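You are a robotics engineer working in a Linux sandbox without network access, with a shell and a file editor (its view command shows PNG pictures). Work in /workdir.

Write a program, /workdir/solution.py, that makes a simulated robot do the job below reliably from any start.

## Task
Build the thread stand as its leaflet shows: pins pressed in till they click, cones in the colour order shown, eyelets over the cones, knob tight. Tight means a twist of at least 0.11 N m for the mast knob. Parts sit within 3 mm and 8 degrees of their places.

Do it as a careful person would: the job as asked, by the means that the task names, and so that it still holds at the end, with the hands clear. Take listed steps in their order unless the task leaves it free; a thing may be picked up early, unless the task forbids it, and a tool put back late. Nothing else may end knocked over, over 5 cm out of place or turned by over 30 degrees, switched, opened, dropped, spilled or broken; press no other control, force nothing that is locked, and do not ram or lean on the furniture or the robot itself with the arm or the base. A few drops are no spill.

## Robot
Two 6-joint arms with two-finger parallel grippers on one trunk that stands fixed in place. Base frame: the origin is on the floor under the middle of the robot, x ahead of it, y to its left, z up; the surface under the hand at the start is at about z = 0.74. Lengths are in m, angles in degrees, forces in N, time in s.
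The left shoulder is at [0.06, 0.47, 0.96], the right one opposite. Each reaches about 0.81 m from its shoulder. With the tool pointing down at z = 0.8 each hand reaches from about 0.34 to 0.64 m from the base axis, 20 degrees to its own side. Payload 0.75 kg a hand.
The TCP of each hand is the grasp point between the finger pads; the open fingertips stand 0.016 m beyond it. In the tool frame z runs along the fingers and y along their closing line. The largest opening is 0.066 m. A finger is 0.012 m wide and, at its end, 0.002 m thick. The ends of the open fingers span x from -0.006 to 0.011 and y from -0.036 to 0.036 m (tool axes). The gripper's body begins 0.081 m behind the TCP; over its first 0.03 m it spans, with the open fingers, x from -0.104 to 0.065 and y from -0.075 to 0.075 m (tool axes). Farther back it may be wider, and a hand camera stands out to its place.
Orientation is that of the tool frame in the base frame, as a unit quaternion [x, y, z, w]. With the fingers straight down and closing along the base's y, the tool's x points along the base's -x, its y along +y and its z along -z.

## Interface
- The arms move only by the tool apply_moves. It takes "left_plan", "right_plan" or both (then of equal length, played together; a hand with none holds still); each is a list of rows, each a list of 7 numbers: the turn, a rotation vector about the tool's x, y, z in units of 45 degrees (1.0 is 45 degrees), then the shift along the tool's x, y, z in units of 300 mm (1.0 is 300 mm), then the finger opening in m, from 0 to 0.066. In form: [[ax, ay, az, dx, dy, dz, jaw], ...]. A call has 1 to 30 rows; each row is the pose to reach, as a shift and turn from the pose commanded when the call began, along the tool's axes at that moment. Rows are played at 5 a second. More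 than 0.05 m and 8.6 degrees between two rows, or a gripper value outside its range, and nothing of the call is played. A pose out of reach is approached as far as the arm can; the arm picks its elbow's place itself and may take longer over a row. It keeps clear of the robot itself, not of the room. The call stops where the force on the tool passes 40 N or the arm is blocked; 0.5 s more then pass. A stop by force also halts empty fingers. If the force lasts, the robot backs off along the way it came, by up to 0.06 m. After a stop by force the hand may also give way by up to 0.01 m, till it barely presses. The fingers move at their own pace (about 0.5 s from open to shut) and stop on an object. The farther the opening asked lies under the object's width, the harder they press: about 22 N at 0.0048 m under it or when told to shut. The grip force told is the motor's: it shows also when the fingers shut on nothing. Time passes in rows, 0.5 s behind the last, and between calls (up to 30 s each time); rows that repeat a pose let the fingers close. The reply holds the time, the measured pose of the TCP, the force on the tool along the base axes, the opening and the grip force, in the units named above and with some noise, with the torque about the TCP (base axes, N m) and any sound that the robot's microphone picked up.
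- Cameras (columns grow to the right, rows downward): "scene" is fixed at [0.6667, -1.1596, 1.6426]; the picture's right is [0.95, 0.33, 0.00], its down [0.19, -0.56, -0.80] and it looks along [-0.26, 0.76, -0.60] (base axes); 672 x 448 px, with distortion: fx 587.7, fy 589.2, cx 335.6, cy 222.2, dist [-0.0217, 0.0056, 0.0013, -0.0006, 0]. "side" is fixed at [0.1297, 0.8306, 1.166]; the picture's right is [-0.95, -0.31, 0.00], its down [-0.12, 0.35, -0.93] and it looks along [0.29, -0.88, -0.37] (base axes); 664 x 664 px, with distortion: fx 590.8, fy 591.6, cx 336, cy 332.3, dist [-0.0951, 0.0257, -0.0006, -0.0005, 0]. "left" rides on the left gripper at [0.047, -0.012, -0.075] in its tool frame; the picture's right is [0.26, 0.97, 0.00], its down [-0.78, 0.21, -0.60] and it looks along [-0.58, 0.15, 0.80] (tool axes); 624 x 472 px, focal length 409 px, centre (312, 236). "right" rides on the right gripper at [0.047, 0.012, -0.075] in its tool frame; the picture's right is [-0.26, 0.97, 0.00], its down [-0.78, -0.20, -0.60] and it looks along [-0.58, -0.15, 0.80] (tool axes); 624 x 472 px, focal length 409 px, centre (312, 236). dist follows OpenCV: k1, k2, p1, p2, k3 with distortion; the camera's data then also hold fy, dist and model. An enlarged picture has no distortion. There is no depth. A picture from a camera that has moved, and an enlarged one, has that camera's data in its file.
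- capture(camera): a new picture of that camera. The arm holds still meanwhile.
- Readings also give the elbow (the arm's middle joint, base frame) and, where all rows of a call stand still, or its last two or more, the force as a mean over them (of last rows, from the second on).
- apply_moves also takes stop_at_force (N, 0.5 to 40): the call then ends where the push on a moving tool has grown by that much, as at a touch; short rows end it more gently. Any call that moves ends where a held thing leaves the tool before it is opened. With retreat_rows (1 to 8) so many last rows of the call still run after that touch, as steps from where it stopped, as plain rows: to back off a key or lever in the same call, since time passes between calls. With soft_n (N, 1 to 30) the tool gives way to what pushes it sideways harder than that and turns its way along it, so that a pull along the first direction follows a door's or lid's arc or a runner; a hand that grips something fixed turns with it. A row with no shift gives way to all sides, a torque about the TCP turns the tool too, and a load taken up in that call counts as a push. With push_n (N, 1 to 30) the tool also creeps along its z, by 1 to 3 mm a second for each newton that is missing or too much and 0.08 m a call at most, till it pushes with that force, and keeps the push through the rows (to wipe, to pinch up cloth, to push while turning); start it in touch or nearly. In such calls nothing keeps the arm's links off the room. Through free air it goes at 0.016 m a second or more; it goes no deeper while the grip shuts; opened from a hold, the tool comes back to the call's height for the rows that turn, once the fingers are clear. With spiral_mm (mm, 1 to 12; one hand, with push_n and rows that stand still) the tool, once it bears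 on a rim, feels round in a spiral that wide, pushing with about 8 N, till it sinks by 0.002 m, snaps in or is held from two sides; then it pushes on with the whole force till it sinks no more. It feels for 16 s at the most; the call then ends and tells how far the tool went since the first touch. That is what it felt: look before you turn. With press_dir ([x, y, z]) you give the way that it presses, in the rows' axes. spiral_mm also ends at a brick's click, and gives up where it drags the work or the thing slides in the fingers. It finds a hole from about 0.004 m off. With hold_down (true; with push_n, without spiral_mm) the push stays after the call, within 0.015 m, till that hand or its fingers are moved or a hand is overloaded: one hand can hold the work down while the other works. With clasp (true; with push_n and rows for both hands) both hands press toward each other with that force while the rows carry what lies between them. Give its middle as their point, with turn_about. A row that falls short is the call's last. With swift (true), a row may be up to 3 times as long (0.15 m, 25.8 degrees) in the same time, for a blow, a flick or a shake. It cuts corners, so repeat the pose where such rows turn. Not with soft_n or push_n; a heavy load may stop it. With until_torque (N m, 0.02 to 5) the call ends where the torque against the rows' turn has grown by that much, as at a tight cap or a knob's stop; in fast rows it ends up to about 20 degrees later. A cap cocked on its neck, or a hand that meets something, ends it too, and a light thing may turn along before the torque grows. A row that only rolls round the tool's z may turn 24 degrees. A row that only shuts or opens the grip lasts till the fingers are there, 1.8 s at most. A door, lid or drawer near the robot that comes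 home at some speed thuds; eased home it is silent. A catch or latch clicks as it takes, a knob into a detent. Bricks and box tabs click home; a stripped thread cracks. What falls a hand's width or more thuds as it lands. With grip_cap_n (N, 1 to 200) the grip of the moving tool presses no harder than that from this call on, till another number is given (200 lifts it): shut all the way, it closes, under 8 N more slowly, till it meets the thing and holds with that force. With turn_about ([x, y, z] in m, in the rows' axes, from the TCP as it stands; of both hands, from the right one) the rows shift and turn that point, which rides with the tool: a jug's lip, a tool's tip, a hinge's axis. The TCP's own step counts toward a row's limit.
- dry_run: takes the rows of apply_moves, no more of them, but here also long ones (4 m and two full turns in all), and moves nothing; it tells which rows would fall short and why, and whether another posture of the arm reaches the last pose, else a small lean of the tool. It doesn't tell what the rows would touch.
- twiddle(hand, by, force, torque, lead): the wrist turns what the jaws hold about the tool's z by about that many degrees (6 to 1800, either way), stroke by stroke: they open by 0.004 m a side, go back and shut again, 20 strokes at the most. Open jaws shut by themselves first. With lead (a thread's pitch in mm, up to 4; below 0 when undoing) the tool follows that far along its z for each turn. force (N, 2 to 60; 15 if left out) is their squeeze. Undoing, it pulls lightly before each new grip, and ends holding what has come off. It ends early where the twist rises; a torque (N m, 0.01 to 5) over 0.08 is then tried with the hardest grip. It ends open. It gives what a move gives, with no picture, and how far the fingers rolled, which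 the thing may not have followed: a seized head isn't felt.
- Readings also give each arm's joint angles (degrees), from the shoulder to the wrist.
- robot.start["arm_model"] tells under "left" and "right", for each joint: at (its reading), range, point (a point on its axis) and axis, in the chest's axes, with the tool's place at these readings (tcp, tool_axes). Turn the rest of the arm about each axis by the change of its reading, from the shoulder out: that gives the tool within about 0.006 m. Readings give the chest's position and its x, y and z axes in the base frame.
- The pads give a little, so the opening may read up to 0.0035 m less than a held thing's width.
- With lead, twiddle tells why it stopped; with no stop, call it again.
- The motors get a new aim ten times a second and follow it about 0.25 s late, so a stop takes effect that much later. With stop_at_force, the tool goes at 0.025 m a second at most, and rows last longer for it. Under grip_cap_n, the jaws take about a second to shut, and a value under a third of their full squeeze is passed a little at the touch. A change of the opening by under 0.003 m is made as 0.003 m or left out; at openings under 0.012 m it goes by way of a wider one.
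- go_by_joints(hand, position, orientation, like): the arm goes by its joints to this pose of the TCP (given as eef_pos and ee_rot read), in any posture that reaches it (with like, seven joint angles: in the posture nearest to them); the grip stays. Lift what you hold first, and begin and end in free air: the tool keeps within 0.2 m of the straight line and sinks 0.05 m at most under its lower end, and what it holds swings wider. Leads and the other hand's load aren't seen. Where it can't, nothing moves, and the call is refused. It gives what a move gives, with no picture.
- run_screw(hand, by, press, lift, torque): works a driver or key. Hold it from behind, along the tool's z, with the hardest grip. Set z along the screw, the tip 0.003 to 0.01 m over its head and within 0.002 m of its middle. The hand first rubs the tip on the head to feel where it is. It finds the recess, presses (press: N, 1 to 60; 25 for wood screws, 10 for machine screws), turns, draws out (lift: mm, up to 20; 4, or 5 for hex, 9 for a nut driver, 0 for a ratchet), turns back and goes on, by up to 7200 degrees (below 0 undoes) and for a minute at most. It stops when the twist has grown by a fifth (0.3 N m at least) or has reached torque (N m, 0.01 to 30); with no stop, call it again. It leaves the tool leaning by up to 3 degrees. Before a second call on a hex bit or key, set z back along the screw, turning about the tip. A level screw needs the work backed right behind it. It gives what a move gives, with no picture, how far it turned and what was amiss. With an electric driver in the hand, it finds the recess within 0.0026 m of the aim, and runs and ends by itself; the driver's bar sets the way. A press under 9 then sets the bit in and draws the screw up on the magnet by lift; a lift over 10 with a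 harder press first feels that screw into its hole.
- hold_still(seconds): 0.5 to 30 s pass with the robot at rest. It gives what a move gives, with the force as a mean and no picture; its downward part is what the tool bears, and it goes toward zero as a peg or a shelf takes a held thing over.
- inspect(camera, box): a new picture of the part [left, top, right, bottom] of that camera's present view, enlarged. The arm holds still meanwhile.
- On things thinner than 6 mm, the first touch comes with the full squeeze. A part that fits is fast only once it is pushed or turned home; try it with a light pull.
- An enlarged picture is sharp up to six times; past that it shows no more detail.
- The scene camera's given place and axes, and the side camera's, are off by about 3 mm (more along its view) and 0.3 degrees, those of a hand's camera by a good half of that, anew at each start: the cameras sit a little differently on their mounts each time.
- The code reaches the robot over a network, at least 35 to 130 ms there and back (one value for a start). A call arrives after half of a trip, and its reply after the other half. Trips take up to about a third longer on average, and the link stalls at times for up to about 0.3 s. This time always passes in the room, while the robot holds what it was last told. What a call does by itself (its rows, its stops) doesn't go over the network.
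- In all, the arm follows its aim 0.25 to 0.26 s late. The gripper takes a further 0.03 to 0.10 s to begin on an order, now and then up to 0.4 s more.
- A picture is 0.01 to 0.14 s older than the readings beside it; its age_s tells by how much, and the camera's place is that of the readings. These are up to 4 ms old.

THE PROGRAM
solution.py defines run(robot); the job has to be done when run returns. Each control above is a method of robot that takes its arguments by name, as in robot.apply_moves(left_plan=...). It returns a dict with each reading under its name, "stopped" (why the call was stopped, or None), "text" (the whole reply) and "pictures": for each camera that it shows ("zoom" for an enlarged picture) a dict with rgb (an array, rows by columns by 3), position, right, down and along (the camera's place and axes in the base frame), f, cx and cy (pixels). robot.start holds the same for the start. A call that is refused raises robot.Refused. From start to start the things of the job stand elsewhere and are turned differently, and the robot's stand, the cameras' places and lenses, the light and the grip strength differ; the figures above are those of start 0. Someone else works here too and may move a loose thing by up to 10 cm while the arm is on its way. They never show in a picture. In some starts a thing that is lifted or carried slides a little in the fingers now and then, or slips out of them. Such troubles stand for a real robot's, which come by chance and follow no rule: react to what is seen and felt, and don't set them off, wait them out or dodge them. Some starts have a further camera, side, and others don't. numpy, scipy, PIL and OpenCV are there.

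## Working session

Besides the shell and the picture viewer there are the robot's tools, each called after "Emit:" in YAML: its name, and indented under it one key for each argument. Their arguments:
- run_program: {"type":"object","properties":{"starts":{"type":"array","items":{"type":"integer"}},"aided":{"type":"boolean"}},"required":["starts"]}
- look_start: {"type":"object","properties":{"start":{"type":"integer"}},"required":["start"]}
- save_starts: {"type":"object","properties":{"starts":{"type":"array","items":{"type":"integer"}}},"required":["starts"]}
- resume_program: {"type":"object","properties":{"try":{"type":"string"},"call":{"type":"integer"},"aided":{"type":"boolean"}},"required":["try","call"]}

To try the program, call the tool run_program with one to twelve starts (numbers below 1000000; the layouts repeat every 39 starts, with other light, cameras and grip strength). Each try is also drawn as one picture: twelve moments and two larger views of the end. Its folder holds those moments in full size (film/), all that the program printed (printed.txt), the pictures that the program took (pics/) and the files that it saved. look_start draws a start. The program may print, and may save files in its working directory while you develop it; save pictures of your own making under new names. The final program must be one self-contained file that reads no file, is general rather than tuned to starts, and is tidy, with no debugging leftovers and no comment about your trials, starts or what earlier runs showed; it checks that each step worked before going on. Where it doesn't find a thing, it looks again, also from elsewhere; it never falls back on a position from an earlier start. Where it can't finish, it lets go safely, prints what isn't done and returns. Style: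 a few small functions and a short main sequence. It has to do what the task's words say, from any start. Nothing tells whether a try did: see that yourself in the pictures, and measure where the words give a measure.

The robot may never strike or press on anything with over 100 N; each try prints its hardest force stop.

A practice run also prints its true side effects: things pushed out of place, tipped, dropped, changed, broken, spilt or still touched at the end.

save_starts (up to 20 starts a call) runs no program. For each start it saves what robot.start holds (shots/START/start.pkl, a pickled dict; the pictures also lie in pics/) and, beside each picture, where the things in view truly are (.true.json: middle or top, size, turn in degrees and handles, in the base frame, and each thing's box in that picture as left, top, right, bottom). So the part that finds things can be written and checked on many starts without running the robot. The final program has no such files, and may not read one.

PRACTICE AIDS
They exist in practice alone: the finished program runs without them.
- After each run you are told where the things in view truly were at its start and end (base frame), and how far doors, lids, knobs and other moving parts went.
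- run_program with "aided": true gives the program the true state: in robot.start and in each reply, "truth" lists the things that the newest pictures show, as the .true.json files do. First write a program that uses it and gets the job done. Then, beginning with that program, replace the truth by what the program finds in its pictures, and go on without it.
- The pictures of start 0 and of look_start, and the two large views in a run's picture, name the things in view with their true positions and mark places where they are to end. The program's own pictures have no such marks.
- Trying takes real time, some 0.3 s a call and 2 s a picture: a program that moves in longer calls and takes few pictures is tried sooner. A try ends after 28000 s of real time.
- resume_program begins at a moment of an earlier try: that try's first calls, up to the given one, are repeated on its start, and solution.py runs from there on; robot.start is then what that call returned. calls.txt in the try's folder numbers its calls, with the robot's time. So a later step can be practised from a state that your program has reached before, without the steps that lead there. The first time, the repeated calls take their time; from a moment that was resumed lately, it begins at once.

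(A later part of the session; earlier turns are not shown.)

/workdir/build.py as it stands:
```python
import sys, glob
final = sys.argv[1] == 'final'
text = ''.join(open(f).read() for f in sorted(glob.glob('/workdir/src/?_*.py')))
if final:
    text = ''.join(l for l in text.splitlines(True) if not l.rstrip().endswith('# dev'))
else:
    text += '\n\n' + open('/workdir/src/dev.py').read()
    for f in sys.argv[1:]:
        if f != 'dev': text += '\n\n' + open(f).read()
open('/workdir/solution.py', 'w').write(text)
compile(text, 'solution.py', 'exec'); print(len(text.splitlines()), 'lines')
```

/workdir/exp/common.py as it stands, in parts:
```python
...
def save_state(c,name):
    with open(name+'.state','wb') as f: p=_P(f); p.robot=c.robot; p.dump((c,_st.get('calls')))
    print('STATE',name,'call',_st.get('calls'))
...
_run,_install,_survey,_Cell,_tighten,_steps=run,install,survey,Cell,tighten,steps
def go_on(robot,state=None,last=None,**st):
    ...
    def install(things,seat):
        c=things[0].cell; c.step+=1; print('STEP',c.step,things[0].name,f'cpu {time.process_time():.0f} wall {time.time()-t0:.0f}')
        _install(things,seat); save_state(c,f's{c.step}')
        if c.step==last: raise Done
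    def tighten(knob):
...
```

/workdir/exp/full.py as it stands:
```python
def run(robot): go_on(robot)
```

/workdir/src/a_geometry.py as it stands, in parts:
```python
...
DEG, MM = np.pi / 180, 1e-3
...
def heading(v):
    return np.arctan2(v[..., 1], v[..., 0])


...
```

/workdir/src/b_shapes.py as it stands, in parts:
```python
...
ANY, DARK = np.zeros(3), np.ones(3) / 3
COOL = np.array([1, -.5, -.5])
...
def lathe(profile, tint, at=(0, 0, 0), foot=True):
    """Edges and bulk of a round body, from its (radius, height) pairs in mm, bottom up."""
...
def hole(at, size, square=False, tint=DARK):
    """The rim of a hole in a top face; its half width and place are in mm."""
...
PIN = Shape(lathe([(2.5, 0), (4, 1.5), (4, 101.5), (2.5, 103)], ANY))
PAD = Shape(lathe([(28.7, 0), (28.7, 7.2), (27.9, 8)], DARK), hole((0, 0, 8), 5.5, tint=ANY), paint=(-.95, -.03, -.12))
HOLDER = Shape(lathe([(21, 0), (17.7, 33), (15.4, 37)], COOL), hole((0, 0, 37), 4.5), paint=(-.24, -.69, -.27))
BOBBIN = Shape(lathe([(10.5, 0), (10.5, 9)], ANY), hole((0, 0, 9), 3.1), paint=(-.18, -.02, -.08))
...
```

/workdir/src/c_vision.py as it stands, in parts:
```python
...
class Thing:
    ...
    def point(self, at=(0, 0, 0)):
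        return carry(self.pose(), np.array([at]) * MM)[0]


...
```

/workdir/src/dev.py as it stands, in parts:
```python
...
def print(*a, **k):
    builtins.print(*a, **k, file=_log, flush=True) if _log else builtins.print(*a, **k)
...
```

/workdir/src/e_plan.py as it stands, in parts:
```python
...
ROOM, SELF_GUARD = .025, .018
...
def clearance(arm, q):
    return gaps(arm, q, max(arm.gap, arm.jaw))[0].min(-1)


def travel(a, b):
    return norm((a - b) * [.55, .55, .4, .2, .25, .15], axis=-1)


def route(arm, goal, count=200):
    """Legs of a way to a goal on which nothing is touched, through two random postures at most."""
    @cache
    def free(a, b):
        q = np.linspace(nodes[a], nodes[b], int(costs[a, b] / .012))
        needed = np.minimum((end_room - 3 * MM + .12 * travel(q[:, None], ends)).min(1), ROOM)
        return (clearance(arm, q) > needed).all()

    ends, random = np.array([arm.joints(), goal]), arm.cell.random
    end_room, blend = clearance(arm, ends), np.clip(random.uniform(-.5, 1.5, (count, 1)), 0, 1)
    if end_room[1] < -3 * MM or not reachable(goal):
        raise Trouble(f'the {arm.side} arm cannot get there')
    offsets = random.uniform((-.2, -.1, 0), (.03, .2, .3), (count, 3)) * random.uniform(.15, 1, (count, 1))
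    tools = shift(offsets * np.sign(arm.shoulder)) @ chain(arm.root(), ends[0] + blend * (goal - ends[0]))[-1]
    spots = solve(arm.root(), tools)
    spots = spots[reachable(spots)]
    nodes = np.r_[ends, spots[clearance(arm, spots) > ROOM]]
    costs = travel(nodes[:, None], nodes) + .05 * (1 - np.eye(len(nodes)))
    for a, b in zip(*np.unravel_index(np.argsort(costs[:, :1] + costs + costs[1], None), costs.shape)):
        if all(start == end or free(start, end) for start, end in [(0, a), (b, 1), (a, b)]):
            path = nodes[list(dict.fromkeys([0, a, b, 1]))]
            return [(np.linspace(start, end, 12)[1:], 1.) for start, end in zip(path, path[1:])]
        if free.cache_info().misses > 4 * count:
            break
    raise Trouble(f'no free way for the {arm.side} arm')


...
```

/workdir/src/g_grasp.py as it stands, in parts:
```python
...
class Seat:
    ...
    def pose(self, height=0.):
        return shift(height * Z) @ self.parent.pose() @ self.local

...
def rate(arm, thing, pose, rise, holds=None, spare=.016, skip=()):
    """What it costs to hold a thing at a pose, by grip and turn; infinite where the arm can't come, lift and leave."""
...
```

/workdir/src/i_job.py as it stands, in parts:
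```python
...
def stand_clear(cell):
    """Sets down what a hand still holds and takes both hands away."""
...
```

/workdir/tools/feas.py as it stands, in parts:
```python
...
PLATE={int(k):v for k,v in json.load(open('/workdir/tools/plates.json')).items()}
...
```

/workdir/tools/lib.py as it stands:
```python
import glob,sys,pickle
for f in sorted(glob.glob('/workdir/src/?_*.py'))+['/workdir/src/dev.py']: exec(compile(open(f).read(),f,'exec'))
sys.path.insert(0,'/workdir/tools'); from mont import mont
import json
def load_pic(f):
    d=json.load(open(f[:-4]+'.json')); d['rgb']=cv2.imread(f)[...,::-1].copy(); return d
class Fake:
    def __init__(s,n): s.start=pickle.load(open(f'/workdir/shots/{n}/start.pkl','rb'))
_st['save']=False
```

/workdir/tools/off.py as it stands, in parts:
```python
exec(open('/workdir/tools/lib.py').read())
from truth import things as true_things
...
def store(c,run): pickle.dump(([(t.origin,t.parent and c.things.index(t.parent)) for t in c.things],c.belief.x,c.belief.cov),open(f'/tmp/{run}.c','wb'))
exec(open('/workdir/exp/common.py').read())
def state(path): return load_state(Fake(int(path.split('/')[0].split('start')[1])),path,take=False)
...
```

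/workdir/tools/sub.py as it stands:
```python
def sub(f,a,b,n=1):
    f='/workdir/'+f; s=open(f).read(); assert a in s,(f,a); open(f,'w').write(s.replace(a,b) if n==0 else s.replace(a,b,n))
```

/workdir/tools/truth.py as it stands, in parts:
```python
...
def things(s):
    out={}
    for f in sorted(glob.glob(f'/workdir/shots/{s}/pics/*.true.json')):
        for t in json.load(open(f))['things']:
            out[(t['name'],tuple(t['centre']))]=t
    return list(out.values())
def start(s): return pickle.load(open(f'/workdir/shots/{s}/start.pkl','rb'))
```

```bash
cd /workdir && python - <<'EOF'
exec(open('tools/sub.py').read())
sub('src/b_shapes.py',"lathe([(21, 0), (17.7, 33), (15.4, 37)], COOL), hole((0, 0, 37), 4.5)","lathe([(20.85, 0), (21.35, 5.5), (17.7, 33), (15.1, 36.9)], COOL), hole((0, 0, 36.9), 4.5)")
sub('src/b_shapes.py',"lathe([(28.7, 0), (28.7, 7.2), (27.9, 8)], DARK)","lathe([(28.8, 0), (28.85, 7.2), (28, 8)], DARK)")
EOF
cat > /tmp/t.py <<'EOF'
import sys; sys.argv=['x']; __name__='m'
exec(open('/workdir/tools/feas.py').read())
for n in (0,2,3,7,19,23,28,34):
    c=state(f'037_start{n}/s0'); L=inv(c.base.pose())@c.leaflet.pose()
    print(n,'leaflet',(L[:3,3]/MM).round(),'yaw',round(heading(L[:3,1])/DEG-90,1),[((t.point()-c.base.point())[:2]/MM).round().astype(int).tolist()+[round(float(rate(c.arms[0],t,t.pose(),.045).min()),1)] for t in c.cones],'knob',((c.knob.point()-c.base.point())[:2]/MM).round())
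for n in range(39):
    bx,by=PLATE[n]
    far=[(t['name'].split()[-1],int((t['centre'][0]-bx)*1000),int((t['centre'][1]-by)*1000)) for t in true_things(n) if t['centre'][0]-bx>.13 and abs(t['centre'][1]-by)<.32]
    if far: print(n,PLATE[n],far)
EOF
python /tmp/t.py
```

```text
0 leaflet [152.  -8.   4.] yaw -1.3 [[77, 258, 0.5], [-50, 424, 0.4], [61, 386, 0.5], [156, 350, 0.5]] knob [-164. -133.]
2 leaflet [152.  -0.   5.] yaw 0.0 [[79, 289, 0.5], [252, 326, 0.7], [128, 420, 0.5], [-123, 54, 0.5]] knob [ -98. -154.]
3 leaflet [126. -19.   5.] yaw -0.4 [[-117, 142, 0.5], [-33, 251, 0.5], [2, 403, 0.5], [263, 279, 1.3]] knob [-136.   47.]
7 leaflet [156.  42.   6.] yaw -0.2 [[252, 351, 0.5], [61, 329, 0.5], [-88, 481, 0.4], [-16, 237, 0.5]] knob [-78.   7.]
19 leaflet [153. -34.   5.] yaw 1.0 [[-149, 43, 0.5], [248, 247, 0.7], [58, 355, 0.5], [58, 265, 0.5]] knob [-124.  -60.]
23 leaflet [165. -10.   5.] yaw 0.4 [[-89, 462, 0.5], [0, 413, 0.5], [263, 260, 1.0], [-24, 301, 0.5]] knob [-147.   77.]
28 leaflet [154. -34.   5.] yaw 1.1 [[185, 248, 0.8], [11, 405, 0.5], [57, 244, 0.5], [-49, 291, 0.5]] knob [112. 160.]
34 leaflet [158.  -5.   5.] yaw 0.2 [[67, 250, 0.5], [-28, 359, 0.5], [198, 320, 0.5], [86, 439, 0.5]] knob [-121.  -12.]
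1 [0.492, 0.035] [('cone', 267, 262)]
3 [0.492, -0.015] [('cone', 264, 279)]
5 [0.492, -0.015] [('cone', 186, 315)]
6 [0.442, 0.035] [('cone', 230, 317)]
7 [0.392, 0.035] [('pad', 256, -260)]
8 [0.492, -0.015] [('pad', 187, -234)]
9 [0.492, -0.015] [('holder', 226, -273)]
10 [0.492, -0.015] [('pad', 192, -264)]
11 [0.492, 0.035] [('pad', 171, -301)]
13 [0.492, -0.015] [('pad', 195, -286)]
14 [0.442, 0.135] [('holder', 212, -304)]
15 [0.442, 0.035] [('pad', 276, -303)]
16 [0.442, -0.064] [('pad', 224, -259), ('cone', 237, 277)]
18 [0.492, -0.015] [('pad', 212, -281)]
19 [0.442, 0.035] [('cone', 246, 248)]
20 [0.492, -0.015] [('holder', 275, -253)]
23 [0.492, 0.085] [('holder', 223, -275), ('cone', 263, 261), ('bobbin', 136, -45)]
24 [0.442, -0.015] [('holder', 231, -302)]
26 [0.442, 0.085] [('cone', 154, 291)]
28 [0.542, 0.085] [('cone', 182, 250)]
29 [0.492, 0.035] [('cone', 205, 305)]
33 [0.492, 0.035] [('cone', 181, 283)]
34 [0.442, 0.135] [('cone', 203, 317)]
35 [0.492, 0.085] [('pad', 194, -276)]
36 [0.442, 0.035] [('holder', 184, -239), ('cone', 253, 309)]
38 [0.542, 0.085] [('cone', 230, 288)]
```

```bash
cd /workdir && python - <<'EOF'
exec(open('tools/sub.py').read())
sub('tools/lib.py',"f'/workdir/shots/{n}/start.pkl'","f'/workdir/shots/{n%39}/start.pkl'")
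sub('src/e_plan.py',"def route(arm, goal, count=200):","def route(arm, goal, room=ROOM, count=200):")
sub('src/e_plan.py',"needed = np.minimum((end_room - 3 * MM + .12 * travel(q[:, None], ends)).min(1), ROOM)","needed = np.minimum((end_room - 3 * MM + 200 * room ** 2 * travel(q[:, None], ends)).min(1), room)")
sub('src/e_plan.py',"spots[clearance(arm, spots) > ROOM]]","spots[clearance(arm, spots) > room]]")
sub('src/e_plan.py',"""        if free.cache_info().misses > 4 * count:
            break
""","""        if free.cache_info().misses > 2 * count:
            break
    if room > .01:
        return route(arm, goal, .6 * room)
""")
sub('exp/common.py',"""        _install(things,seat); save_state(c,f's{c.step}')
""","""        try: _install(things,seat)
        except Trouble as t:
            print('Trying FAILED STEP',t)
            if things[0].name in('pin','mast','knob'): raise
            stand_clear(c)
        save_state(c,f's{c.step}')
""")
EOF
python build.py exp/common.py exp/full.py; rm -rf runs/0[0-2]*/fits runs/03[0-6]*/fits runs/038_start0/{fits,pics,looks}; df -h . | tail -1
```

```text
1588 lines
/dev/vda        252G  3.8G   78G   5% /
```

Emit:
run_program:
  starts: [1,5,8,9,11,14,16,20,23,28,36,38]
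  aided: true

```text
start 1: the program ran to its end; ended at 638 s after 318 calls; force stops 0; side effects: ts rack tipped; picture: runs/043_start1/film.png
truly, at the start (base frame, m): felt pad middle [0.453, -0.196, 0.744], turned 162.0 degrees; cone holder middle [0.33, -0.382, 0.759], turned 93.0 degrees; overlock cone middle [0.549, 0.298, 0.795], turned 123.0 degrees; felt pad middle [0.449, -0.292, 0.744], turned -43.0 degrees; cone holder middle [0.461, -0.385, 0.759], turned -72.0 degrees; overlock cone middle [0.759, 0.297, 0.795], turned -16.0 degrees; felt pad middle [0.356, -0.155, 0.744], turned -162.0 degrees; cone holder middle [0.664, -0.325, 0.759], turned -157.0 degrees; overlock cone middle [0.612, 0.429, 0.795], turned -20.0 degrees; felt pad middle [0.324, -0.287, 0.744], turned -71.0 degrees; cone holder middle [0.345, 0.097, 0.759], turned 67.0 degrees; overlock cone middle [0.464, 0.43, 0.795], turned 123.0 degrees; mast middle [0.573, -0.378, 0.856], turned -85.0 degrees; guide bar middle [0.345, 0.308, 0.746], turned -101.0 degrees; wound bobbin middle [0.418, 0.066, 0.745], turned -112.0 degrees; spool pin middle [0.554, -0.179, 0.795], turned -85.0 degrees
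truly, at the end (base frame, m): felt pad middle [0.453, -0.196, 0.744], turned 162.0 degrees; cone holder middle [0.33, -0.382, 0.759], turned 93.0 degrees; overlock cone middle [0.549, 0.298, 0.795], turned 123.0 degrees; felt pad middle [0.449, -0.292, 0.744], turned -43.0 degrees; cone holder middle [0.461, -0.385, 0.759], turned -72.0 degrees; overlock cone middle [0.759, 0.297, 0.795], turned -16.0 degrees; felt pad middle [0.356, -0.155, 0.744], turned -162.0 degrees; cone holder middle [0.734, -0.294, 0.759], turned -164.0 degrees; overlock cone middle [0.612, 0.429, 0.795], turned -20.0 degrees; felt pad middle [0.324, -0.287, 0.744], turned -71.0 degrees; cone holder middle [0.345, 0.097, 0.759], turned 67.0 degrees; overlock cone middle [0.464, 0.43, 0.795], turned 123.0 degrees; mast middle [0.678, -0.066, 0.971], turned 4.0 degrees; guide bar middle [0.345, 0.308, 0.746], turned -101.0 degrees; wound bobbin middle [0.42, 0.07, 0.745], turned -113.0 degrees; spool pin middle [0.491, 0.168, 0.796], turned -83.0 degrees

start 5: the program crashed; ended at 286 s after 183 calls; force stops 0; side effects: none; picture: runs/043_start5/film.png
truly, at the start (base frame, m): felt pad middle [0.401, -0.243, 0.744], turned -171.0 degrees; cone holder middle [0.493, -0.227, 0.759], turned 170.0 degrees; overlock cone middle [0.678, 0.3, 0.795], turned -103.0 degrees; felt pad middle [0.756, -0.437, 0.744], turned -157.0 degrees; cone holder middle [0.477, -0.394, 0.759], turned 153.0 degrees; overlock cone middle [0.56, 0.275, 0.795], turned 20.0 degrees; felt pad middle [0.376, -0.046, 0.744], turned -12.0 degrees; cone holder middle [0.316, -0.466, 0.759], turned 15.0 degrees; overlock cone middle [0.582, 0.376, 0.795], turned -167.0 degrees; felt pad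 middle [0.335, -0.372, 0.744], turned -135.0 degrees; cone holder middle [0.434, -0.472, 0.759], turned -162.0 degrees; overlock cone middle [0.471, 0.225, 0.795], turned -96.0 degrees; mast middle [0.585, -0.44, 0.856], turned -90.0 degrees; guide bar middle [0.369, 0.223, 0.746], turned 90.0 degrees; wound bobbin middle [0.361, -0.181, 0.745], turned -22.0 degrees; spool pin middle [0.585, -0.24, 0.795], turned -90.0 degrees
truly, at the end (base frame, m): felt pad middle [0.401, -0.243, 0.744], turned -171.0 degrees; cone holder middle [0.493, -0.227, 0.759], turned 170.0 degrees; overlock cone middle [0.678, 0.3, 0.795], turned -103.0 degrees; felt pad middle [0.756, -0.437, 0.744], turned -157.0 degrees; cone holder middle [0.477, -0.394, 0.759], turned 153.0 degrees; overlock cone middle [0.56, 0.275, 0.795], turned 20.0 degrees; felt pad middle [0.376, -0.046, 0.744], turned -12.0 degrees; cone holder middle [0.316, -0.466, 0.759], turned 15.0 degrees; overlock cone middle [0.582, 0.376, 0.795], turned -167.0 degrees; felt pad middle [0.335, -0.372, 0.744], turned -135.0 degrees; cone holder middle [0.434, -0.472, 0.759], turned -162.0 degrees; overlock cone middle [0.471, 0.225, 0.795], turned -96.0 degrees; mast middle [0.631, -0.411, 0.856], turned -77.0 degrees; guide bar middle [0.369, 0.223, 0.746], turned 90.0 degrees; wound bobbin middle [0.361, -0.181, 0.745], turned -22.0 degrees; spool pin middle [0.492, 0.114, 0.795], turned -4.0 degrees
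Traceback (most recent call last):
  File "solution.py", line 1306, in install
    put(arm, thing, seat)
    ~~~^^^^^^^^^^^^^^^^^^
  File "solution.py", line 1253, in put
    go(arm, tool(seat.depth + .015, seat.lean))
    ~~^^^^^^^^^^^^^^^^^^^^^^^^^^^^^^^^^^^^^^^^^
  File "solution.py", line 827, in go
    raise Trouble(f'the {arm.side} arm was stopped on its way')
<run_path>.Trouble: the right arm was stopped on its way

During handling of the above exception, another exception occurred:

Traceback (most recent call last):
  File "solution.py", line 1588, in run
    def run(robot): go_on(robot)
                    ~~~~~^^^^^^^
  File "solution.py", line 1584, in go_on
    try: _run(robot)
         ~~~~^^^^^^^
  File "solution.py", line 1454, in run
    install(things, seat)
    ~~~~~~~^^^^^^^^^^^^^^
  File "solution.py", line 1571, in install
    try: _install(things,seat)
         ~~~~~~~~^^^^^^^^^^^^^
  File "solution.py", line 1311, in install
    recover(arm, thing, seat)
    ~~~~~~~^^^^^^^^^^^^^^^^^^
  File "solution.py", line 1295, in recover
    find_again(thing, seat)
    ~~~~~~~~~~^^^^^^^^^^^^^
  File "solution.py", line 1276, in find_again
    if thing.seat or not seek([thing], views, last, reach):
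                         ~~~~^^^^^^^^^^^^^^^^^^^^^^^^^^^^^
  File "solution.py", line 876, in seek
    poses, slack = sightings(cell, views, shape, np.eye(4), middle, reach), 4 + 70 * shape.span * (not shape.round)
                   ~~~~~~~~~^^^^^^^^^^^^^^^^^^^^^^^^^^^^^^^^^^^^^^^^^^^^^^
  File "solution.py", line 565, in sightings
    pool = np.r_[pool, spots[np.argsort(-likeness(view, shape, points, spots)[0])[:200]]]
                                         ~~~~~~~~^^^^^^^^^^^^^^^^^^^^^^^^^^^^
  File "solution.py", line 545, in likeness
    found[..., 0] -= lights[np.arange(len(uv)), seen[:, 24:45].sum(1) // 2, None]
                     ~~~~~~^^^^^^^^^^^^^^^^^^^^^^^^^^^^^^^^^^^^^^^^^^^^^^^^^^^^^^
IndexError: index 0 is out of bounds for axis 1 with size 0

start 8: the program ran to its end; ended at 1124 s after 1361 calls; force stops 1, the hardest at 40 N; side effects: none; picture: runs/043_start8/film.png
truly, at the start (base frame, m): felt pad middle [0.477, -0.236, 0.744], turned -85.0 degrees; cone holder middle [0.563, -0.496, 0.759], turned -66.0 degrees; overlock cone middle [0.472, 0.438, 0.795], turned 78.0 degrees; felt pad middle [0.679, -0.249, 0.744], turned -136.0 degrees; cone holder middle [0.308, -0.417, 0.759], turned -79.0 degrees; overlock cone middle [0.467, 0.343, 0.795], turned -141.0 degrees; felt pad middle [0.366, -0.318, 0.744], turned -102.0 degrees; cone holder middle [0.399, -0.2, 0.759], turned 63.0 degrees; overlock cone middle [0.607, 0.372, 0.795], turned 157.0 degrees; felt pad middle [0.479, -0.416, 0.744], turned 170.0 degrees; cone holder middle [0.346, -0.09, 0.759], turned 16.0 degrees; overlock cone middle [0.467, 0.247, 0.795], turned -72.0 degrees; mast middle [0.568, -0.427, 0.856], turned -94.0 degrees; guide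 bar middle [0.333, 0.242, 0.746], turned 96.0 degrees; wound bobbin middle [0.368, 0.036, 0.745], turned -116.0 degrees; spool pin middle [0.582, -0.227, 0.795], turned -94.0 degrees
truly, at the end (base frame, m): felt pad middle [0.477, -0.236, 0.744], turned -85.0 degrees; cone holder middle [0.563, -0.496, 0.759], turned -66.0 degrees; overlock cone middle [0.472, 0.438, 0.795], turned 78.0 degrees; felt pad middle [0.679, -0.249, 0.744], turned -136.0 degrees; cone holder middle [0.308, -0.417, 0.759], turned -79.0 degrees; overlock cone middle [0.467, 0.343, 0.795], turned -141.0 degrees; felt pad middle [0.366, -0.318, 0.744], turned -102.0 degrees; cone holder middle [0.382, -0.204, 0.759], turned 61.0 degrees; overlock cone middle [0.607, 0.372, 0.795], turned 157.0 degrees; felt pad middle [0.479, -0.416, 0.744], turned 170.0 degrees; cone holder middle [0.346, -0.09, 0.759], turned 16.0 degrees; overlock cone middle [0.467, 0.247, 0.795], turned -72.0 degrees; mast middle [0.568, -0.427, 0.856], turned -94.0 degrees; guide bar middle [0.333, 0.242, 0.746], turned 96.0 degrees; wound bobbin middle [0.368, 0.036, 0.745], turned -116.0 degrees; spool pin middle [0.485, 0.107, 0.795], turned 5.0 degrees

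start 9: the program ran to its end; ended at 2095 s after 1133 calls; force stops 0; side effects: none; picture: runs/043_start9/film.png
truly, at the start (base frame, m): felt pad middle [0.444, -0.248, 0.744], turned -99.0 degrees; cone holder middle [0.719, -0.289, 0.759], turned 80.0 degrees; overlock cone middle [0.616, 0.236, 0.795], turned 67.0 degrees; felt pad middle [0.391, -0.071, 0.744], turned 50.0 degrees; cone holder middle [0.465, -0.373, 0.759], turned 154.0 degrees; overlock cone middle [0.393, 0.474, 0.795], turned 159.0 degrees; felt pad middle [0.335, 0.039, 0.744], turned 155.0 degrees; cone holder middle [0.442, -0.464, 0.759], turned 54.0 degrees; overlock cone middle [0.465, 0.34, 0.795], turned -90.0 degrees; felt pad middle [0.344, -0.296, 0.744], turned -2.0 degrees; cone holder middle [0.37, -0.455, 0.759], turned 4.0 degrees; overlock cone middle [0.556, 0.347, 0.795], turned 106.0 degrees; mast middle [0.574, -0.437, 0.856], turned -92.0 degrees; guide bar middle [0.383, 0.254, 0.746], turned -90.0 degrees; wound bobbin middle [0.306, 0.189, 0.745], turned -68.0 degrees; spool pin middle [0.582, -0.237, 0.795], turned -92.0 degrees
truly, at the end (base frame, m): felt pad middle [0.492, -0.058, 0.766], turned -95.0 degrees; cone holder middle [0.491, -0.144, 0.788], turned 155.0 degrees; overlock cone middle [0.493, 0.115, 0.825], turned 59.0 degrees; felt pad middle [0.492, 0.114, 0.766], turned 62.0 degrees; cone holder middle [0.493, 0.028, 0.788], turned -70.0 degrees; overlock cone middle [0.493, 0.027, 0.825], turned 13.0 degrees; felt pad middle [0.492, 0.029, 0.766], turned 96.0 degrees; cone holder middle [0.493, -0.058, 0.788], turned -14.0 degrees; overlock cone middle [0.494, -0.057, 0.825], turned 145.0 degrees; felt pad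 middle [0.492, -0.144, 0.766], turned -102.0 degrees; cone holder middle [0.492, 0.114, 0.788], turned 172.0 degrees; overlock cone middle [0.492, -0.143, 0.825], turned 34.0 degrees; mast middle [0.552, -0.015, 0.856], turned -178.0 degrees; guide bar middle [0.523, -0.014, 0.95], turned -91.0 degrees; wound bobbin middle [0.551, -0.144, 0.767], turned -66.0 degrees; spool pin middle [0.492, 0.114, 0.795], turned -3.0 degrees

start 11: the program ran to its end; ended at 2263 s after 1323 calls; force stops 0; side effects: none; picture: runs/043_start11/film.png
truly, at the start (base frame, m): felt pad middle [0.386, -0.139, 0.744], turned 19.0 degrees; cone holder middle [0.499, -0.187, 0.759], turned 102.0 degrees; overlock cone middle [0.578, 0.259, 0.795], turned -22.0 degrees; felt pad middle [0.768, -0.333, 0.744], turned 112.0 degrees; cone holder middle [0.331, -0.402, 0.759], turned 157.0 degrees; overlock cone middle [0.607, 0.367, 0.795], turned 102.0 degrees; felt pad middle [0.663, -0.266, 0.744], turned -95.0 degrees; cone holder middle [0.464, -0.416, 0.759], turned -58.0 degrees; overlock cone middle [0.497, 0.383, 0.795], turned 93.0 degrees; felt pad middle [0.452, -0.31, 0.744], turned -99.0 degrees; cone holder middle [0.388, 0.036, 0.759], turned 93.0 degrees; overlock cone middle [0.468, 0.286, 0.795], turned 126.0 degrees; mast middle [0.577, -0.373, 0.856], turned -90.0 degrees; guide bar middle [0.343, 0.343, 0.746], turned -88.0 degrees; wound bobbin middle [0.607, 0.119, 0.745], turned -33.0 degrees; spool pin middle [0.579, -0.173, 0.795], turned -90.0 degrees
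truly, at the end (base frame, m): felt pad middle [0.492, -0.008, 0.766], turned -60.0 degrees; cone holder middle [0.303, -0.016, 0.759], turned 172.0 degrees; overlock cone middle [0.493, 0.165, 0.817], turned -35.0 degrees; felt pad middle [0.673, -0.364, 0.744], turned 114.0 degrees; cone holder middle [0.492, -0.094, 0.781], turned 71.0 degrees; overlock cone middle [0.492, 0.078, 0.825], turned 61.0 degrees; felt pad middle [0.358, 0.001, 0.744], turned -12.0 degrees; cone holder middle [0.492, -0.008, 0.788], turned -122.0 degrees; overlock cone middle [0.493, -0.009, 0.825], turned 161.0 degrees; felt pad middle [0.492, 0.078, 0.766], turned 35.0 degrees; cone holder middle [0.492, 0.078, 0.788], turned 105.0 degrees; overlock cone middle [0.493, -0.094, 0.817], turned 149.0 degrees; mast middle [0.552, 0.035, 0.856], turned -90.0 degrees; guide bar middle [0.523, 0.035, 0.95], turned -91.0 degrees; wound bobbin middle [0.551, -0.094, 0.767], turned -163.0 degrees; spool pin middle [0.492, 0.164, 0.795], turned 48.0 degrees

start 14: the program ran to its end; ended at 195 s after 113 calls; force stops 0; side effects: none; picture: runs/043_start14/film.png
truly, at the start (base frame, m): felt pad middle [0.305, -0.02, 0.744], turned 14.0 degrees; cone holder middle [0.433, -0.206, 0.759], turned -117.0 degrees; overlock cone middle [0.452, 0.481, 0.795], turned 44.0 degrees; felt pad middle [0.633, -0.257, 0.744], turned -60.0 degrees; cone holder middle [0.654, -0.169, 0.759], turned -41.0 degrees; overlock cone middle [0.455, 0.625, 0.795], turned 13.0 degrees; felt pad middle [0.258, -0.161, 0.744], turned -146.0 degrees; cone holder middle [0.425, -0.295, 0.759], turned 107.0 degrees; overlock cone middle [0.509, 0.363, 0.795], turned 95.0 degrees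; felt pad middle [0.452, -0.117, 0.744], turned -86.0 degrees; cone holder middle [0.295, -0.288, 0.759], turned -17.0 degrees; overlock cone middle [0.632, 0.569, 0.795], turned -62.0 degrees; mast middle [0.535, -0.29, 0.856], turned -90.0 degrees; guide bar middle [0.304, 0.328, 0.746], turned -94.0 degrees; wound bobbin middle [0.328, 0.056, 0.745], turned 171.0 degrees; spool pin middle [0.535, -0.09, 0.795], turned -90.0 degrees
truly, at the end (base frame, m): felt pad middle [0.305, -0.02, 0.744], turned 14.0 degrees; cone holder middle [0.433, -0.206, 0.759], turned -117.0 degrees; overlock cone middle [0.452, 0.481, 0.795], turned 44.0 degrees; felt pad middle [0.633, -0.257, 0.744], turned -60.0 degrees; cone holder middle [0.654, -0.169, 0.759], turned -41.0 degrees; overlock cone middle [0.455, 0.625, 0.795], turned 13.0 degrees; felt pad middle [0.258, -0.161, 0.744], turned -146.0 degrees; cone holder middle [0.425, -0.295, 0.759], turned 107.0 degrees; overlock cone middle [0.509, 0.363, 0.795], turned 95.0 degrees; felt pad middle [0.452, -0.117, 0.744], turned -86.0 degrees; cone holder middle [0.295, -0.288, 0.759], turned -17.0 degrees; overlock cone middle [0.632, 0.569, 0.795], turned -62.0 degrees; mast middle [0.535, -0.29, 0.856], turned -90.0 degrees; guide bar middle [0.304, 0.328, 0.746], turned -94.0 degrees; wound bobbin middle [0.328, 0.056, 0.745], turned 171.0 degrees; spool pin middle [0.535, -0.09, 0.795], turned -90.0 degrees

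start 16: the program ran to its end; ended at 1829 s after 945 calls; force stops 0; side effects: none; picture: runs/043_start16/film.png
truly, at the start (base frame, m): felt pad middle [0.666, -0.323, 0.744], turned 176.0 degrees; cone holder middle [0.436, -0.556, 0.759], turned -158.0 degrees; overlock cone middle [0.516, 0.228, 0.795], turned -110.0 degrees; felt pad middle [0.673, -0.432, 0.744], turned -15.0 degrees; cone holder middle [0.297, -0.401, 0.759], turned 4.0 degrees; overlock cone middle [0.413, 0.237, 0.795], turned -142.0 degrees; felt pad middle [0.296, -0.318, 0.744], turned -61.0 degrees; cone holder middle [0.264, -0.534, 0.759], turned 125.0 degrees; overlock cone middle [0.496, 0.341, 0.795], turned -98.0 degrees; felt pad middle [0.437, -0.425, 0.744], turned 25.0 degrees; cone holder middle [0.326, -0.12, 0.759], turned 158.0 degrees; overlock cone middle [0.679, 0.213, 0.795], turned 0.0 degrees; mast middle [0.535, -0.49, 0.856], turned -90.0 degrees; guide bar middle [0.295, 0.192, 0.746], turned -81.0 degrees; wound bobbin middle [0.548, -0.086, 0.745], turned -163.0 degrees; spool pin middle [0.535, -0.29, 0.795], turned -90.0 degrees
truly, at the end (base frame, m): felt pad middle [0.442, -0.194, 0.766], turned -94.0 degrees; cone holder middle [0.442, -0.022, 0.788], turned 157.0 degrees; overlock cone middle [0.442, 0.063, 0.825], turned -130.0 degrees; felt pad middle [0.442, 0.064, 0.766], turned 53.0 degrees; cone holder middle [0.442, 0.063, 0.788], turned -50.0 degrees; overlock cone middle [0.443, -0.023, 0.825], turned 108.0 degrees; felt pad middle [0.442, -0.108, 0.766], turned 58.0 degrees; cone holder middle [0.443, -0.194, 0.788], turned 65.0 degrees; overlock cone middle [0.442, -0.106, 0.825], turned 150.0 degrees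; felt pad middle [0.442, -0.022, 0.766], turned 144.0 degrees; cone holder middle [0.442, -0.107, 0.788], turned 57.0 degrees; overlock cone middle [0.444, -0.194, 0.825], turned -158.0 degrees; mast middle [0.502, -0.065, 0.856], turned 0.0 degrees; guide bar middle [0.474, -0.064, 0.95], turned -91.0 degrees; wound bobbin middle [0.501, -0.194, 0.767], turned -146.0 degrees; spool pin middle [0.442, 0.064, 0.796], turned -1.0 degrees

start 20: the program ran to its end; ended at 2167 s after 1342 calls; force stops 0; side effects: none; picture: runs/043_start20/film.png
truly, at the start (base frame, m): felt pad middle [0.41, -0.283, 0.744], turned -92.0 degrees; cone holder middle [0.767, -0.268, 0.759], turned 111.0 degrees; overlock cone middle [0.552, 0.244, 0.795], turned -130.0 degrees; felt pad middle [0.676, -0.363, 0.744], turned -172.0 degrees; cone holder middle [0.407, -0.409, 0.759], turned 38.0 degrees; overlock cone middle [0.466, 0.348, 0.795], turned 148.0 degrees; felt pad middle [0.336, -0.199, 0.744], turned -2.0 degrees; cone holder middle [0.312, -0.46, 0.759], turned -59.0 degrees; overlock cone middle [0.594, 0.343, 0.795], turned -33.0 degrees; felt pad middle [0.45, -0.499, 0.744], turned 172.0 degrees; cone holder middle [0.37, -0.097, 0.759], turned 94.0 degrees; overlock cone middle [0.445, 0.223, 0.795], turned -86.0 degrees; mast middle [0.586, -0.467, 0.856], turned -85.0 degrees; guide bar middle [0.334, 0.28, 0.746], turned -95.0 degrees; wound bobbin middle [0.316, -0.033, 0.745], turned -100.0 degrees; spool pin middle [0.568, -0.268, 0.795], turned -85.0 degrees
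truly, at the end (base frame, m): felt pad middle [0.492, 0.028, 0.766], turned 27.0 degrees; cone holder middle [0.493, -0.144, 0.788], turned 51.0 degrees; overlock cone middle [0.493, 0.114, 0.825], turned -152.0 degrees; felt pad middle [0.492, -0.144, 0.766], turned -172.0 degrees; cone holder middle [0.493, 0.028, 0.788], turned -180.0 degrees; overlock cone middle [0.493, 0.027, 0.825], turned -140.0 degrees; felt pad middle [0.492, 0.114, 0.766], turned -79.0 degrees; cone holder middle [0.493, 0.114, 0.788], turned 148.0 degrees; overlock cone middle [0.492, -0.058, 0.825], turned 8.0 degrees; felt pad middle [0.492, -0.058, 0.766], turned -25.0 degrees; cone holder middle [0.492, -0.058, 0.788], turned 170.0 degrees; overlock cone middle [0.494, -0.144, 0.825], turned -134.0 degrees; mast middle [0.552, -0.015, 0.856], turned 2.0 degrees; guide bar middle [0.523, -0.015, 0.95], turned -90.0 degrees; wound bobbin middle [0.551, -0.144, 0.767], turned -81.0 degrees; spool pin middle [0.492, 0.114, 0.796], turned -2.0 degrees

start 23: the program crashed; ended at 1081 s after 675 calls; force stops 0; side effects: none; picture: runs/043_start23/film.png
truly, at the start (base frame, m): felt pad middle [0.373, -0.184, 0.744], turned 85.0 degrees; cone holder middle [0.716, -0.19, 0.759], turned 39.0 degrees; overlock cone middle [0.402, 0.547, 0.795], turned -3.0 degrees; felt pad middle [0.34, -0.097, 0.744], turned 5.0 degrees; cone holder middle [0.32, -0.339, 0.759], turned 96.0 degrees; overlock cone middle [0.491, 0.499, 0.795], turned 116.0 degrees; felt pad middle [0.442, -0.394, 0.744], turned 66.0 degrees; cone holder middle [0.756, -0.271, 0.759], turned -73.0 degrees; overlock cone middle [0.755, 0.347, 0.795], turned -95.0 degrees; felt pad middle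 [0.41, -0.279, 0.744], turned 173.0 degrees; cone holder middle [0.352, -0.022, 0.759], turned 68.0 degrees; overlock cone middle [0.467, 0.387, 0.795], turned 80.0 degrees; mast middle [0.545, -0.378, 0.856], turned -91.0 degrees; guide bar middle [0.356, 0.349, 0.746], turned 89.0 degrees; wound bobbin middle [0.628, 0.04, 0.745], turned -83.0 degrees; spool pin middle [0.547, -0.178, 0.795], turned -91.0 degrees
truly, at the end (base frame, m): felt pad middle [0.492, 0.042, 0.766], turned -13.0 degrees; cone holder middle [0.492, 0.215, 0.789], turned -176.0 degrees; overlock cone middle [0.402, 0.547, 0.795], turned -3.0 degrees; felt pad middle [0.492, 0.128, 0.766], turned 15.0 degrees; cone holder middle [0.492, 0.041, 0.789], turned 17.0 degrees; overlock cone middle [0.491, 0.499, 0.795], turned 116.0 degrees; felt pad middle [0.492, -0.044, 0.766], turned -167.0 degrees; cone holder middle [0.492, -0.044, 0.789], turned 18.0 degrees; overlock cone middle [0.755, 0.347, 0.795], turned -95.0 degrees; felt pad middle [0.492, 0.214, 0.766], turned -170.0 degrees; cone holder middle [0.492, 0.128, 0.789], turned 90.0 degrees; overlock cone middle [0.467, 0.387, 0.795], turned 80.0 degrees; mast middle [0.31, -0.1, 0.746], turned 90.0 degrees; guide bar middle [0.356, 0.349, 0.746], turned 89.0 degrees; wound bobbin middle [0.551, -0.044, 0.767], turned 172.0 degrees; spool pin middle [0.492, 0.214, 0.795], turned -80.0 degrees
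Traceback (most recent call last):
  File "solution.py", line 1305, in install
    pick(arm, thing, grip)
    ~~~~^^^^^^^^^^^^^^^^^^
  File "solution.py", line 1188, in pick
    raise Trouble(f'the fingers do not get round the {thing.name}')
<run_path>.Trouble: the fingers do not get round the mast

During handling of the above exception, another exception occurred:

Traceback (most recent call last):
  File "solution.py", line 1588, in run
    def run(robot): go_on(robot)
                    ~~~~~^^^^^^^
  File "solution.py", line 1584, in go_on
    try: _run(robot)
         ~~~~^^^^^^^
  File "solution.py", line 1454, in run
    install(things, seat)
    ~~~~~~~^^^^^^^^^^^^^^
  File "solution.py", line 1571, in install
    try: _install(things,seat)
         ~~~~~~~~^^^^^^^^^^^^^
  File "solution.py", line 1311, in install
    recover(arm, thing, seat)
    ~~~~~~~^^^^^^^^^^^^^^^^^^
  File "solution.py", line 1295, in recover
    find_again(thing, seat)
    ~~~~~~~~~~^^^^^^^^^^^^^
  File "solution.py", line 1276, in find_again
    if thing.seat or not seek([thing], views, last, reach):
                         ~~~~^^^^^^^^^^^^^^^^^^^^^^^^^^^^^
  File "solution.py", line 876, in seek
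    poses, slack = sightings(cell, views, shape, np.eye(4), middle, reach), 4 + 70 * shape.span * (not shape.round)
                   ~~~~~~~~~^^^^^^^^^^^^^^^^^^^^^^^^^^^^^^^^^^^^^^^^^^^^^^
  File "solution.py", line 565, in sightings
    pool = np.r_[pool, spots[np.argsort(-likeness(view, shape, points, spots)[0])[:200]]]
                                         ~~~~~~~~^^^^^^^^^^^^^^^^^^^^^^^^^^^^
  File "solution.py", line 545, in likeness
    found[..., 0] -= lights[np.arange(len(uv)), seen[:, 24:45].sum(1) // 2, None]
                     ~~~~~~^^^^^^^^^^^^^^^^^^^^^^^^^^^^^^^^^^^^^^^^^^^^^^^^^^^^^^
IndexError: index 0 is out of bounds for axis 1 with size 0

start 28: the program ran to its end; ended at 1185 s after 741 calls; force stops 0; side effects: none; picture: runs/043_start28/film.png
truly, at the start (base frame, m): felt pad middle [0.368, 0.09, 0.744], turned 92.0 degrees; cone holder middle [0.508, -0.41, 0.759], turned 2.0 degrees; overlock cone middle [0.725, 0.335, 0.795], turned -154.0 degrees; felt pad middle [0.52, -0.236, 0.744], turned -92.0 degrees; cone holder middle [0.457, -0.305, 0.759], turned -87.0 degrees; overlock cone middle [0.55, 0.491, 0.795], turned -16.0 degrees; felt pad middle [0.377, -0.096, 0.744], turned 127.0 degrees; cone holder middle [0.511, -0.143, 0.759], turned -7.0 degrees; overlock cone middle [0.598, 0.33, 0.795], turned -63.0 degrees; felt pad middle [0.399, -0.217, 0.744], turned 180.0 degrees; cone holder middle [0.529, -0.346, 0.759], turned 108.0 degrees; overlock cone middle [0.491, 0.375, 0.795], turned -93.0 degrees; mast middle [0.632, -0.379, 0.856], turned -91.0 degrees; guide bar middle [0.401, 0.379, 0.746], turned -90.0 degrees; wound bobbin middle [0.448, -0.057, 0.745], turned -42.0 degrees; spool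 pin middle [0.637, -0.179, 0.795], turned -91.0 degrees
truly, at the end (base frame, m): felt pad middle [0.54, 0.127, 0.766], turned 30.0 degrees; cone holder middle [0.541, 0.042, 0.789], turned -53.0 degrees; overlock cone middle [0.725, 0.335, 0.795], turned -154.0 degrees; felt pad middle [0.541, -0.045, 0.766], turned -2.0 degrees; cone holder middle [0.54, 0.127, 0.789], turned 23.0 degrees; overlock cone middle [0.55, 0.491, 0.795], turned -16.0 degrees; felt pad middle [0.541, 0.041, 0.766], turned 132.0 degrees; cone holder middle [0.54, 0.214, 0.789], turned 40.0 degrees; overlock cone middle [0.598, 0.33, 0.795], turned -63.0 degrees; felt pad middle [0.541, 0.213, 0.766], turned 112.0 degrees; cone holder middle [0.541, -0.045, 0.789], turned -138.0 degrees; overlock cone middle [0.491, 0.375, 0.795], turned -93.0 degrees; mast middle [0.441, -0.039, 0.746], turned -90.0 degrees; guide bar middle [0.401, 0.379, 0.746], turned -90.0 degrees; wound bobbin middle [0.601, -0.044, 0.767], turned 47.0 degrees; spool pin middle [0.54, 0.213, 0.796], turned -76.0 degrees

start 36: the program ran to its end; ended at 1746 s after 958 calls; force stops 0; side effects: none; picture: runs/043_start36/film.png
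truly, at the start (base frame, m): felt pad middle [0.68, -0.336, 0.744], turned 87.0 degrees; cone holder middle [0.626, -0.204, 0.759], turned 45.0 degrees; overlock cone middle [0.404, 0.3, 0.795], turned -39.0 degrees; felt pad middle [0.378, -0.306, 0.744], turned 157.0 degrees; cone holder middle [0.372, -0.389, 0.759], turned 24.0 degrees; overlock cone middle [0.499, 0.41, 0.795], turned -89.0 degrees; felt pad middle [0.378, -0.203, 0.744], turned 46.0 degrees; cone holder middle [0.3, -0.383, 0.759], turned 12.0 degrees; overlock cone middle [0.502, 0.269, 0.795], turned 143.0 degrees; felt pad middle [0.272, -0.073, 0.744], turned 65.0 degrees; cone holder middle [0.292, -0.316, 0.759], turned -85.0 degrees; overlock cone middle [0.696, 0.345, 0.795], turned 114.0 degrees; mast middle [0.537, -0.4, 0.856], turned -89.0 degrees; guide bar middle [0.28, 0.292, 0.746], turned -88.0 degrees; wound bobbin middle [0.271, 0.114, 0.745], turned 71.0 degrees; spool pin middle [0.534, -0.2, 0.795], turned -89.0 degrees
truly, at the end (base frame, m): felt pad middle [0.442, -0.094, 0.766], turned 157.0 degrees; cone holder middle [0.442, -0.094, 0.788], turned 30.0 degrees; overlock cone middle [0.444, 0.164, 0.825], turned 53.0 degrees; felt pad middle [0.442, 0.164, 0.766], turned -52.0 degrees; cone holder middle [0.443, 0.078, 0.788], turned -40.0 degrees; overlock cone middle [0.443, 0.078, 0.825], turned -46.0 degrees; felt pad middle [0.442, -0.008, 0.766], turned 156.0 degrees; cone holder middle [0.443, 0.164, 0.788], turned 168.0 degrees; overlock cone middle [0.443, -0.007, 0.825], turned -136.0 degrees; felt pad middle [0.442, 0.078, 0.766], turned 132.0 degrees; cone holder middle [0.442, -0.008, 0.788], turned 26.0 degrees; overlock cone middle [0.443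, -0.093, 0.825], turned 90.0 degrees; mast middle [0.502, 0.035, 0.856], turned -91.0 degrees; guide bar middle [0.473, 0.035, 0.95], turned -91.0 degrees; wound bobbin middle [0.501, -0.094, 0.767], turned 77.0 degrees; spool pin middle [0.442, 0.164, 0.795], turned 19.0 degrees

start 38: the program crashed; ended at 1888 s after 1338 calls; force stops 0; side effects: none; picture: runs/043_start38/film.png
truly, at the start (base frame, m): felt pad middle [0.4, 0.017, 0.744], turned -89.0 degrees; cone holder middle [0.719, -0.279, 0.759], turned 14.0 degrees; overlock cone middle [0.615, 0.403, 0.795], turned -161.0 degrees; felt pad middle [0.473, -0.161, 0.744], turned -77.0 degrees; cone holder middle [0.727, -0.366, 0.759], turned 116.0 degrees; overlock cone middle [0.543, 0.549, 0.795], turned 49.0 degrees; felt pad middle [0.36, -0.205, 0.744], turned 13.0 degrees; cone holder middle [0.401, -0.079, 0.759], turned -177.0 degrees; overlock cone middle [0.639, 0.502, 0.795], turned 9.0 degrees; felt pad middle [0.443, -0.323, 0.744], turned -148.0 degrees; cone holder middle [0.428, 0.097, 0.759], turned 163.0 degrees; overlock cone middle [0.773, 0.373, 0.795], turned 146.0 degrees; mast middle [0.579, -0.324, 0.856], turned -93.0 degrees; guide bar middle [0.376, 0.355, 0.746], turned -89.0 degrees; wound bobbin middle [0.517, 0.318, 0.745], turned 47.0 degrees; spool pin middle [0.591, -0.124, 0.795], turned -93.0 degrees
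truly, at the end (base frame, m): felt pad middle [0.537, 0.131, 0.766], turned -43.0 degrees; cone holder middle [0.605, -0.168, 0.793], turned 4.0 degrees; overlock cone middle [0.615, 0.403, 0.795], turned -161.0 degrees; felt pad middle [0.54, 0.218, 0.766], turned -26.0 degrees; cone holder middle [0.783, -0.385, 0.759], turned 100.0 degrees; overlock cone middle [0.543, 0.549, 0.795], turned 49.0 degrees; felt pad middle [0.535, 0.046, 0.766], turned 126.0 degrees; cone holder middle [0.534, 0.046, 0.789], turned -167.0 degrees; overlock cone middle [0.639, 0.502, 0.795], turned 9.0 degrees; felt pad middle [0.531, -0.04, 0.766], turned -31.0 degrees; cone holder middle [0.537, 0.132, 0.789], turned -134.0 degrees; overlock cone middle [0.773, 0.373, 0.795], turned 146.0 degrees; mast middle [0.348, -0.066, 0.746], turned 88.0 degrees; guide bar middle [0.376, 0.355, 0.746], turned -89.0 degrees; wound bobbin middle [0.592, -0.041, 0.767], turned 129.0 degrees; spool pin middle [0.54, 0.218, 0.795], turned -81.0 degrees
Traceback (most recent call last):
  File "solution.py", line 1305, in install
    pick(arm, thing, grip)
    ~~~~^^^^^^^^^^^^^^^^^^
  File "solution.py", line 1188, in pick
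    raise Trouble(f'the fingers do not get round the {thing.name}')
<run_path>.Trouble: the fingers do not get round the mast

During handling of the above exception, another exception occurred:

Traceback (most recent call last):
  File "solution.py", line 1588, in run
    def run(robot): go_on(robot)
                    ~~~~~^^^^^^^
  File "solution.py", line 1584, in go_on
    try: _run(robot)
         ~~~~^^^^^^^
  File "solution.py", line 1454, in run
    install(things, seat)
    ~~~~~~~^^^^^^^^^^^^^^
  File "solution.py", line 1571, in install
    try: _install(things,seat)
         ~~~~~~~~^^^^^^^^^^^^^
  File "solution.py", line 1311, in install
    recover(arm, thing, seat)
    ~~~~~~~^^^^^^^^^^^^^^^^^^
  File "solution.py", line 1295, in recover
    find_again(thing, seat)
    ~~~~~~~~~~^^^^^^^^^^^^^
  File "solution.py", line 1276, in find_again
    if thing.seat or not seek([thing], views, last, reach):
                         ~~~~^^^^^^^^^^^^^^^^^^^^^^^^^^^^^
  File "solution.py", line 876, in seek
    poses, slack = sightings(cell, views, shape, np.eye(4), middle, reach), 4 + 70 * shape.span * (not shape.round)
                   ~~~~~~~~~^^^^^^^^^^^^^^^^^^^^^^^^^^^^^^^^^^^^^^^^^^^^^^
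  File "solution.py", line 565, in sightings
    pool = np.r_[pool, spots[np.argsort(-likeness(view, shape, points, spots)[0])[:200]]]
                                         ~~~~~~~~^^^^^^^^^^^^^^^^^^^^^^^^^^^^
  File "solution.py", line 545, in likeness
    found[..., 0] -= lights[np.arange(len(uv)), seen[:, 24:45].sum(1) // 2, None]
                     ~~~~~~^^^^^^^^^^^^^^^^^^^^^^^^^^^^^^^^^^^^^^^^^^^^^^^^^^^^^^
IndexError: index 0 is out of bounds for axis 1 with size 0
```

```bash
cd /workdir; for n in 1 5 8 9 11 14 16 20 23 28 36 38; do echo "== $n: $(grep -E '^(STEP|Trying|Stopped|The thread|missing)' runs/043_start$n/log.txt | sed -E 's/^STEP ([0-9a-z]+) .* wall ([0-9]+)/\1/; s/^STEP ([a-z]+) cpu.*/\1/; s/Trying again: the /!/; s/Not done.*//' | uniq -c | awk '{n=$1; $1=""; printf "%s%s",$0,(n>1?"x"n:"")}') $(grep -E '^STEP (tighten|end)' runs/043_start$n/log.txt | tr '\n' ' ')"; done
```

```text
== 1:  1 2 !pin is not where it should be. !pin did not click. Trying FAILED STEP no way to bring the pin to its place Stopped: no way to bring the pin to its place. 
== 5:  1 2 3 !right arm was stopped on its way. 
== 8:  1 2 3 !pin did not click. !pin does not go in.x7 Trying FAILED STEP the pin is not in its place Stopped: the pin is not in its place. 
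== 9:  missing ['guide bar'] 1 2 3 4 5 6 !felt pad is not where it was. 7 8 9 10 11 12 13 14 15 16 17 18 19 20 tighten end The thread stand is built. STEP tighten cpu 298 wall 2604 STEP end cpu 318 wall 4607 
== 11:  1 2 3 4 5 6 7 8 !felt pad slipped out. Trying FAILED STEP the felt pad is lost 9 !felt pad was missed. Trying FAILED STEP no way to bring the felt pad to its place 10 11 12 !cone holder slipped out. !cone holder is not where it should be. Trying FAILED STEP the cone holder is lost 13 14 15 16 17 18 19 20 21 tighten end The thread stand is built. STEP tighten cpu 355 wall 2729 STEP end cpu 373 wall 4225 
== 14:  missing ['red cone']x3 Stopped: not found: red cone. 
== 16:  1 2 3 4 5 6 7 8 9 10 11 12 13 14 15 16 17 18 19 20 Trying again: no free way for the left arm. 21 22 tighten end The thread stand is built. STEP tighten cpu 323 wall 2352 STEP end cpu 338 wall 3961 
== 20:  1 2 3 4 5 6 7 8 9 10 11 12 !cone holder slipped out. 13 14 15 !mast does not go in. 16 17 18 !pink cone is not where it was. 19 20 21 tighten end The thread stand is built. STEP tighten cpu 315 wall 3280 STEP end cpu 337 wall 4906 
== 23:  1 2 3 4 5 6 7 8 9 10 11 12 13 14 15 !fingers do not get round the mast. 
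== 28:  1 2 3 4 5 6 7 8 9 10 11 12 13 14 15 !fingers do not get round the mast. Trying FAILED STEP the mast is lost Stopped: the mast is lost. 
== 36:  1 2 3 4 5 6 7 8 9 10 11 12 13 14 15 16 17 18 Trying again: no free way for the left arm. 19 20 tighten end The thread stand is built. STEP tighten cpu 257 wall 2306 STEP end cpu 271 wall 4167 
== 38:  1 !pin does not go in. 2 !pin does not go in. 3 4 5 6 7 8 9 10 11 !cone holder slipped out. Trying FAILED STEP the cone holder is lost 12 !cone holder slipped out. Trying FAILED STEP the cone holder is lost 13 14 !fingers do not get round the mast. 
```

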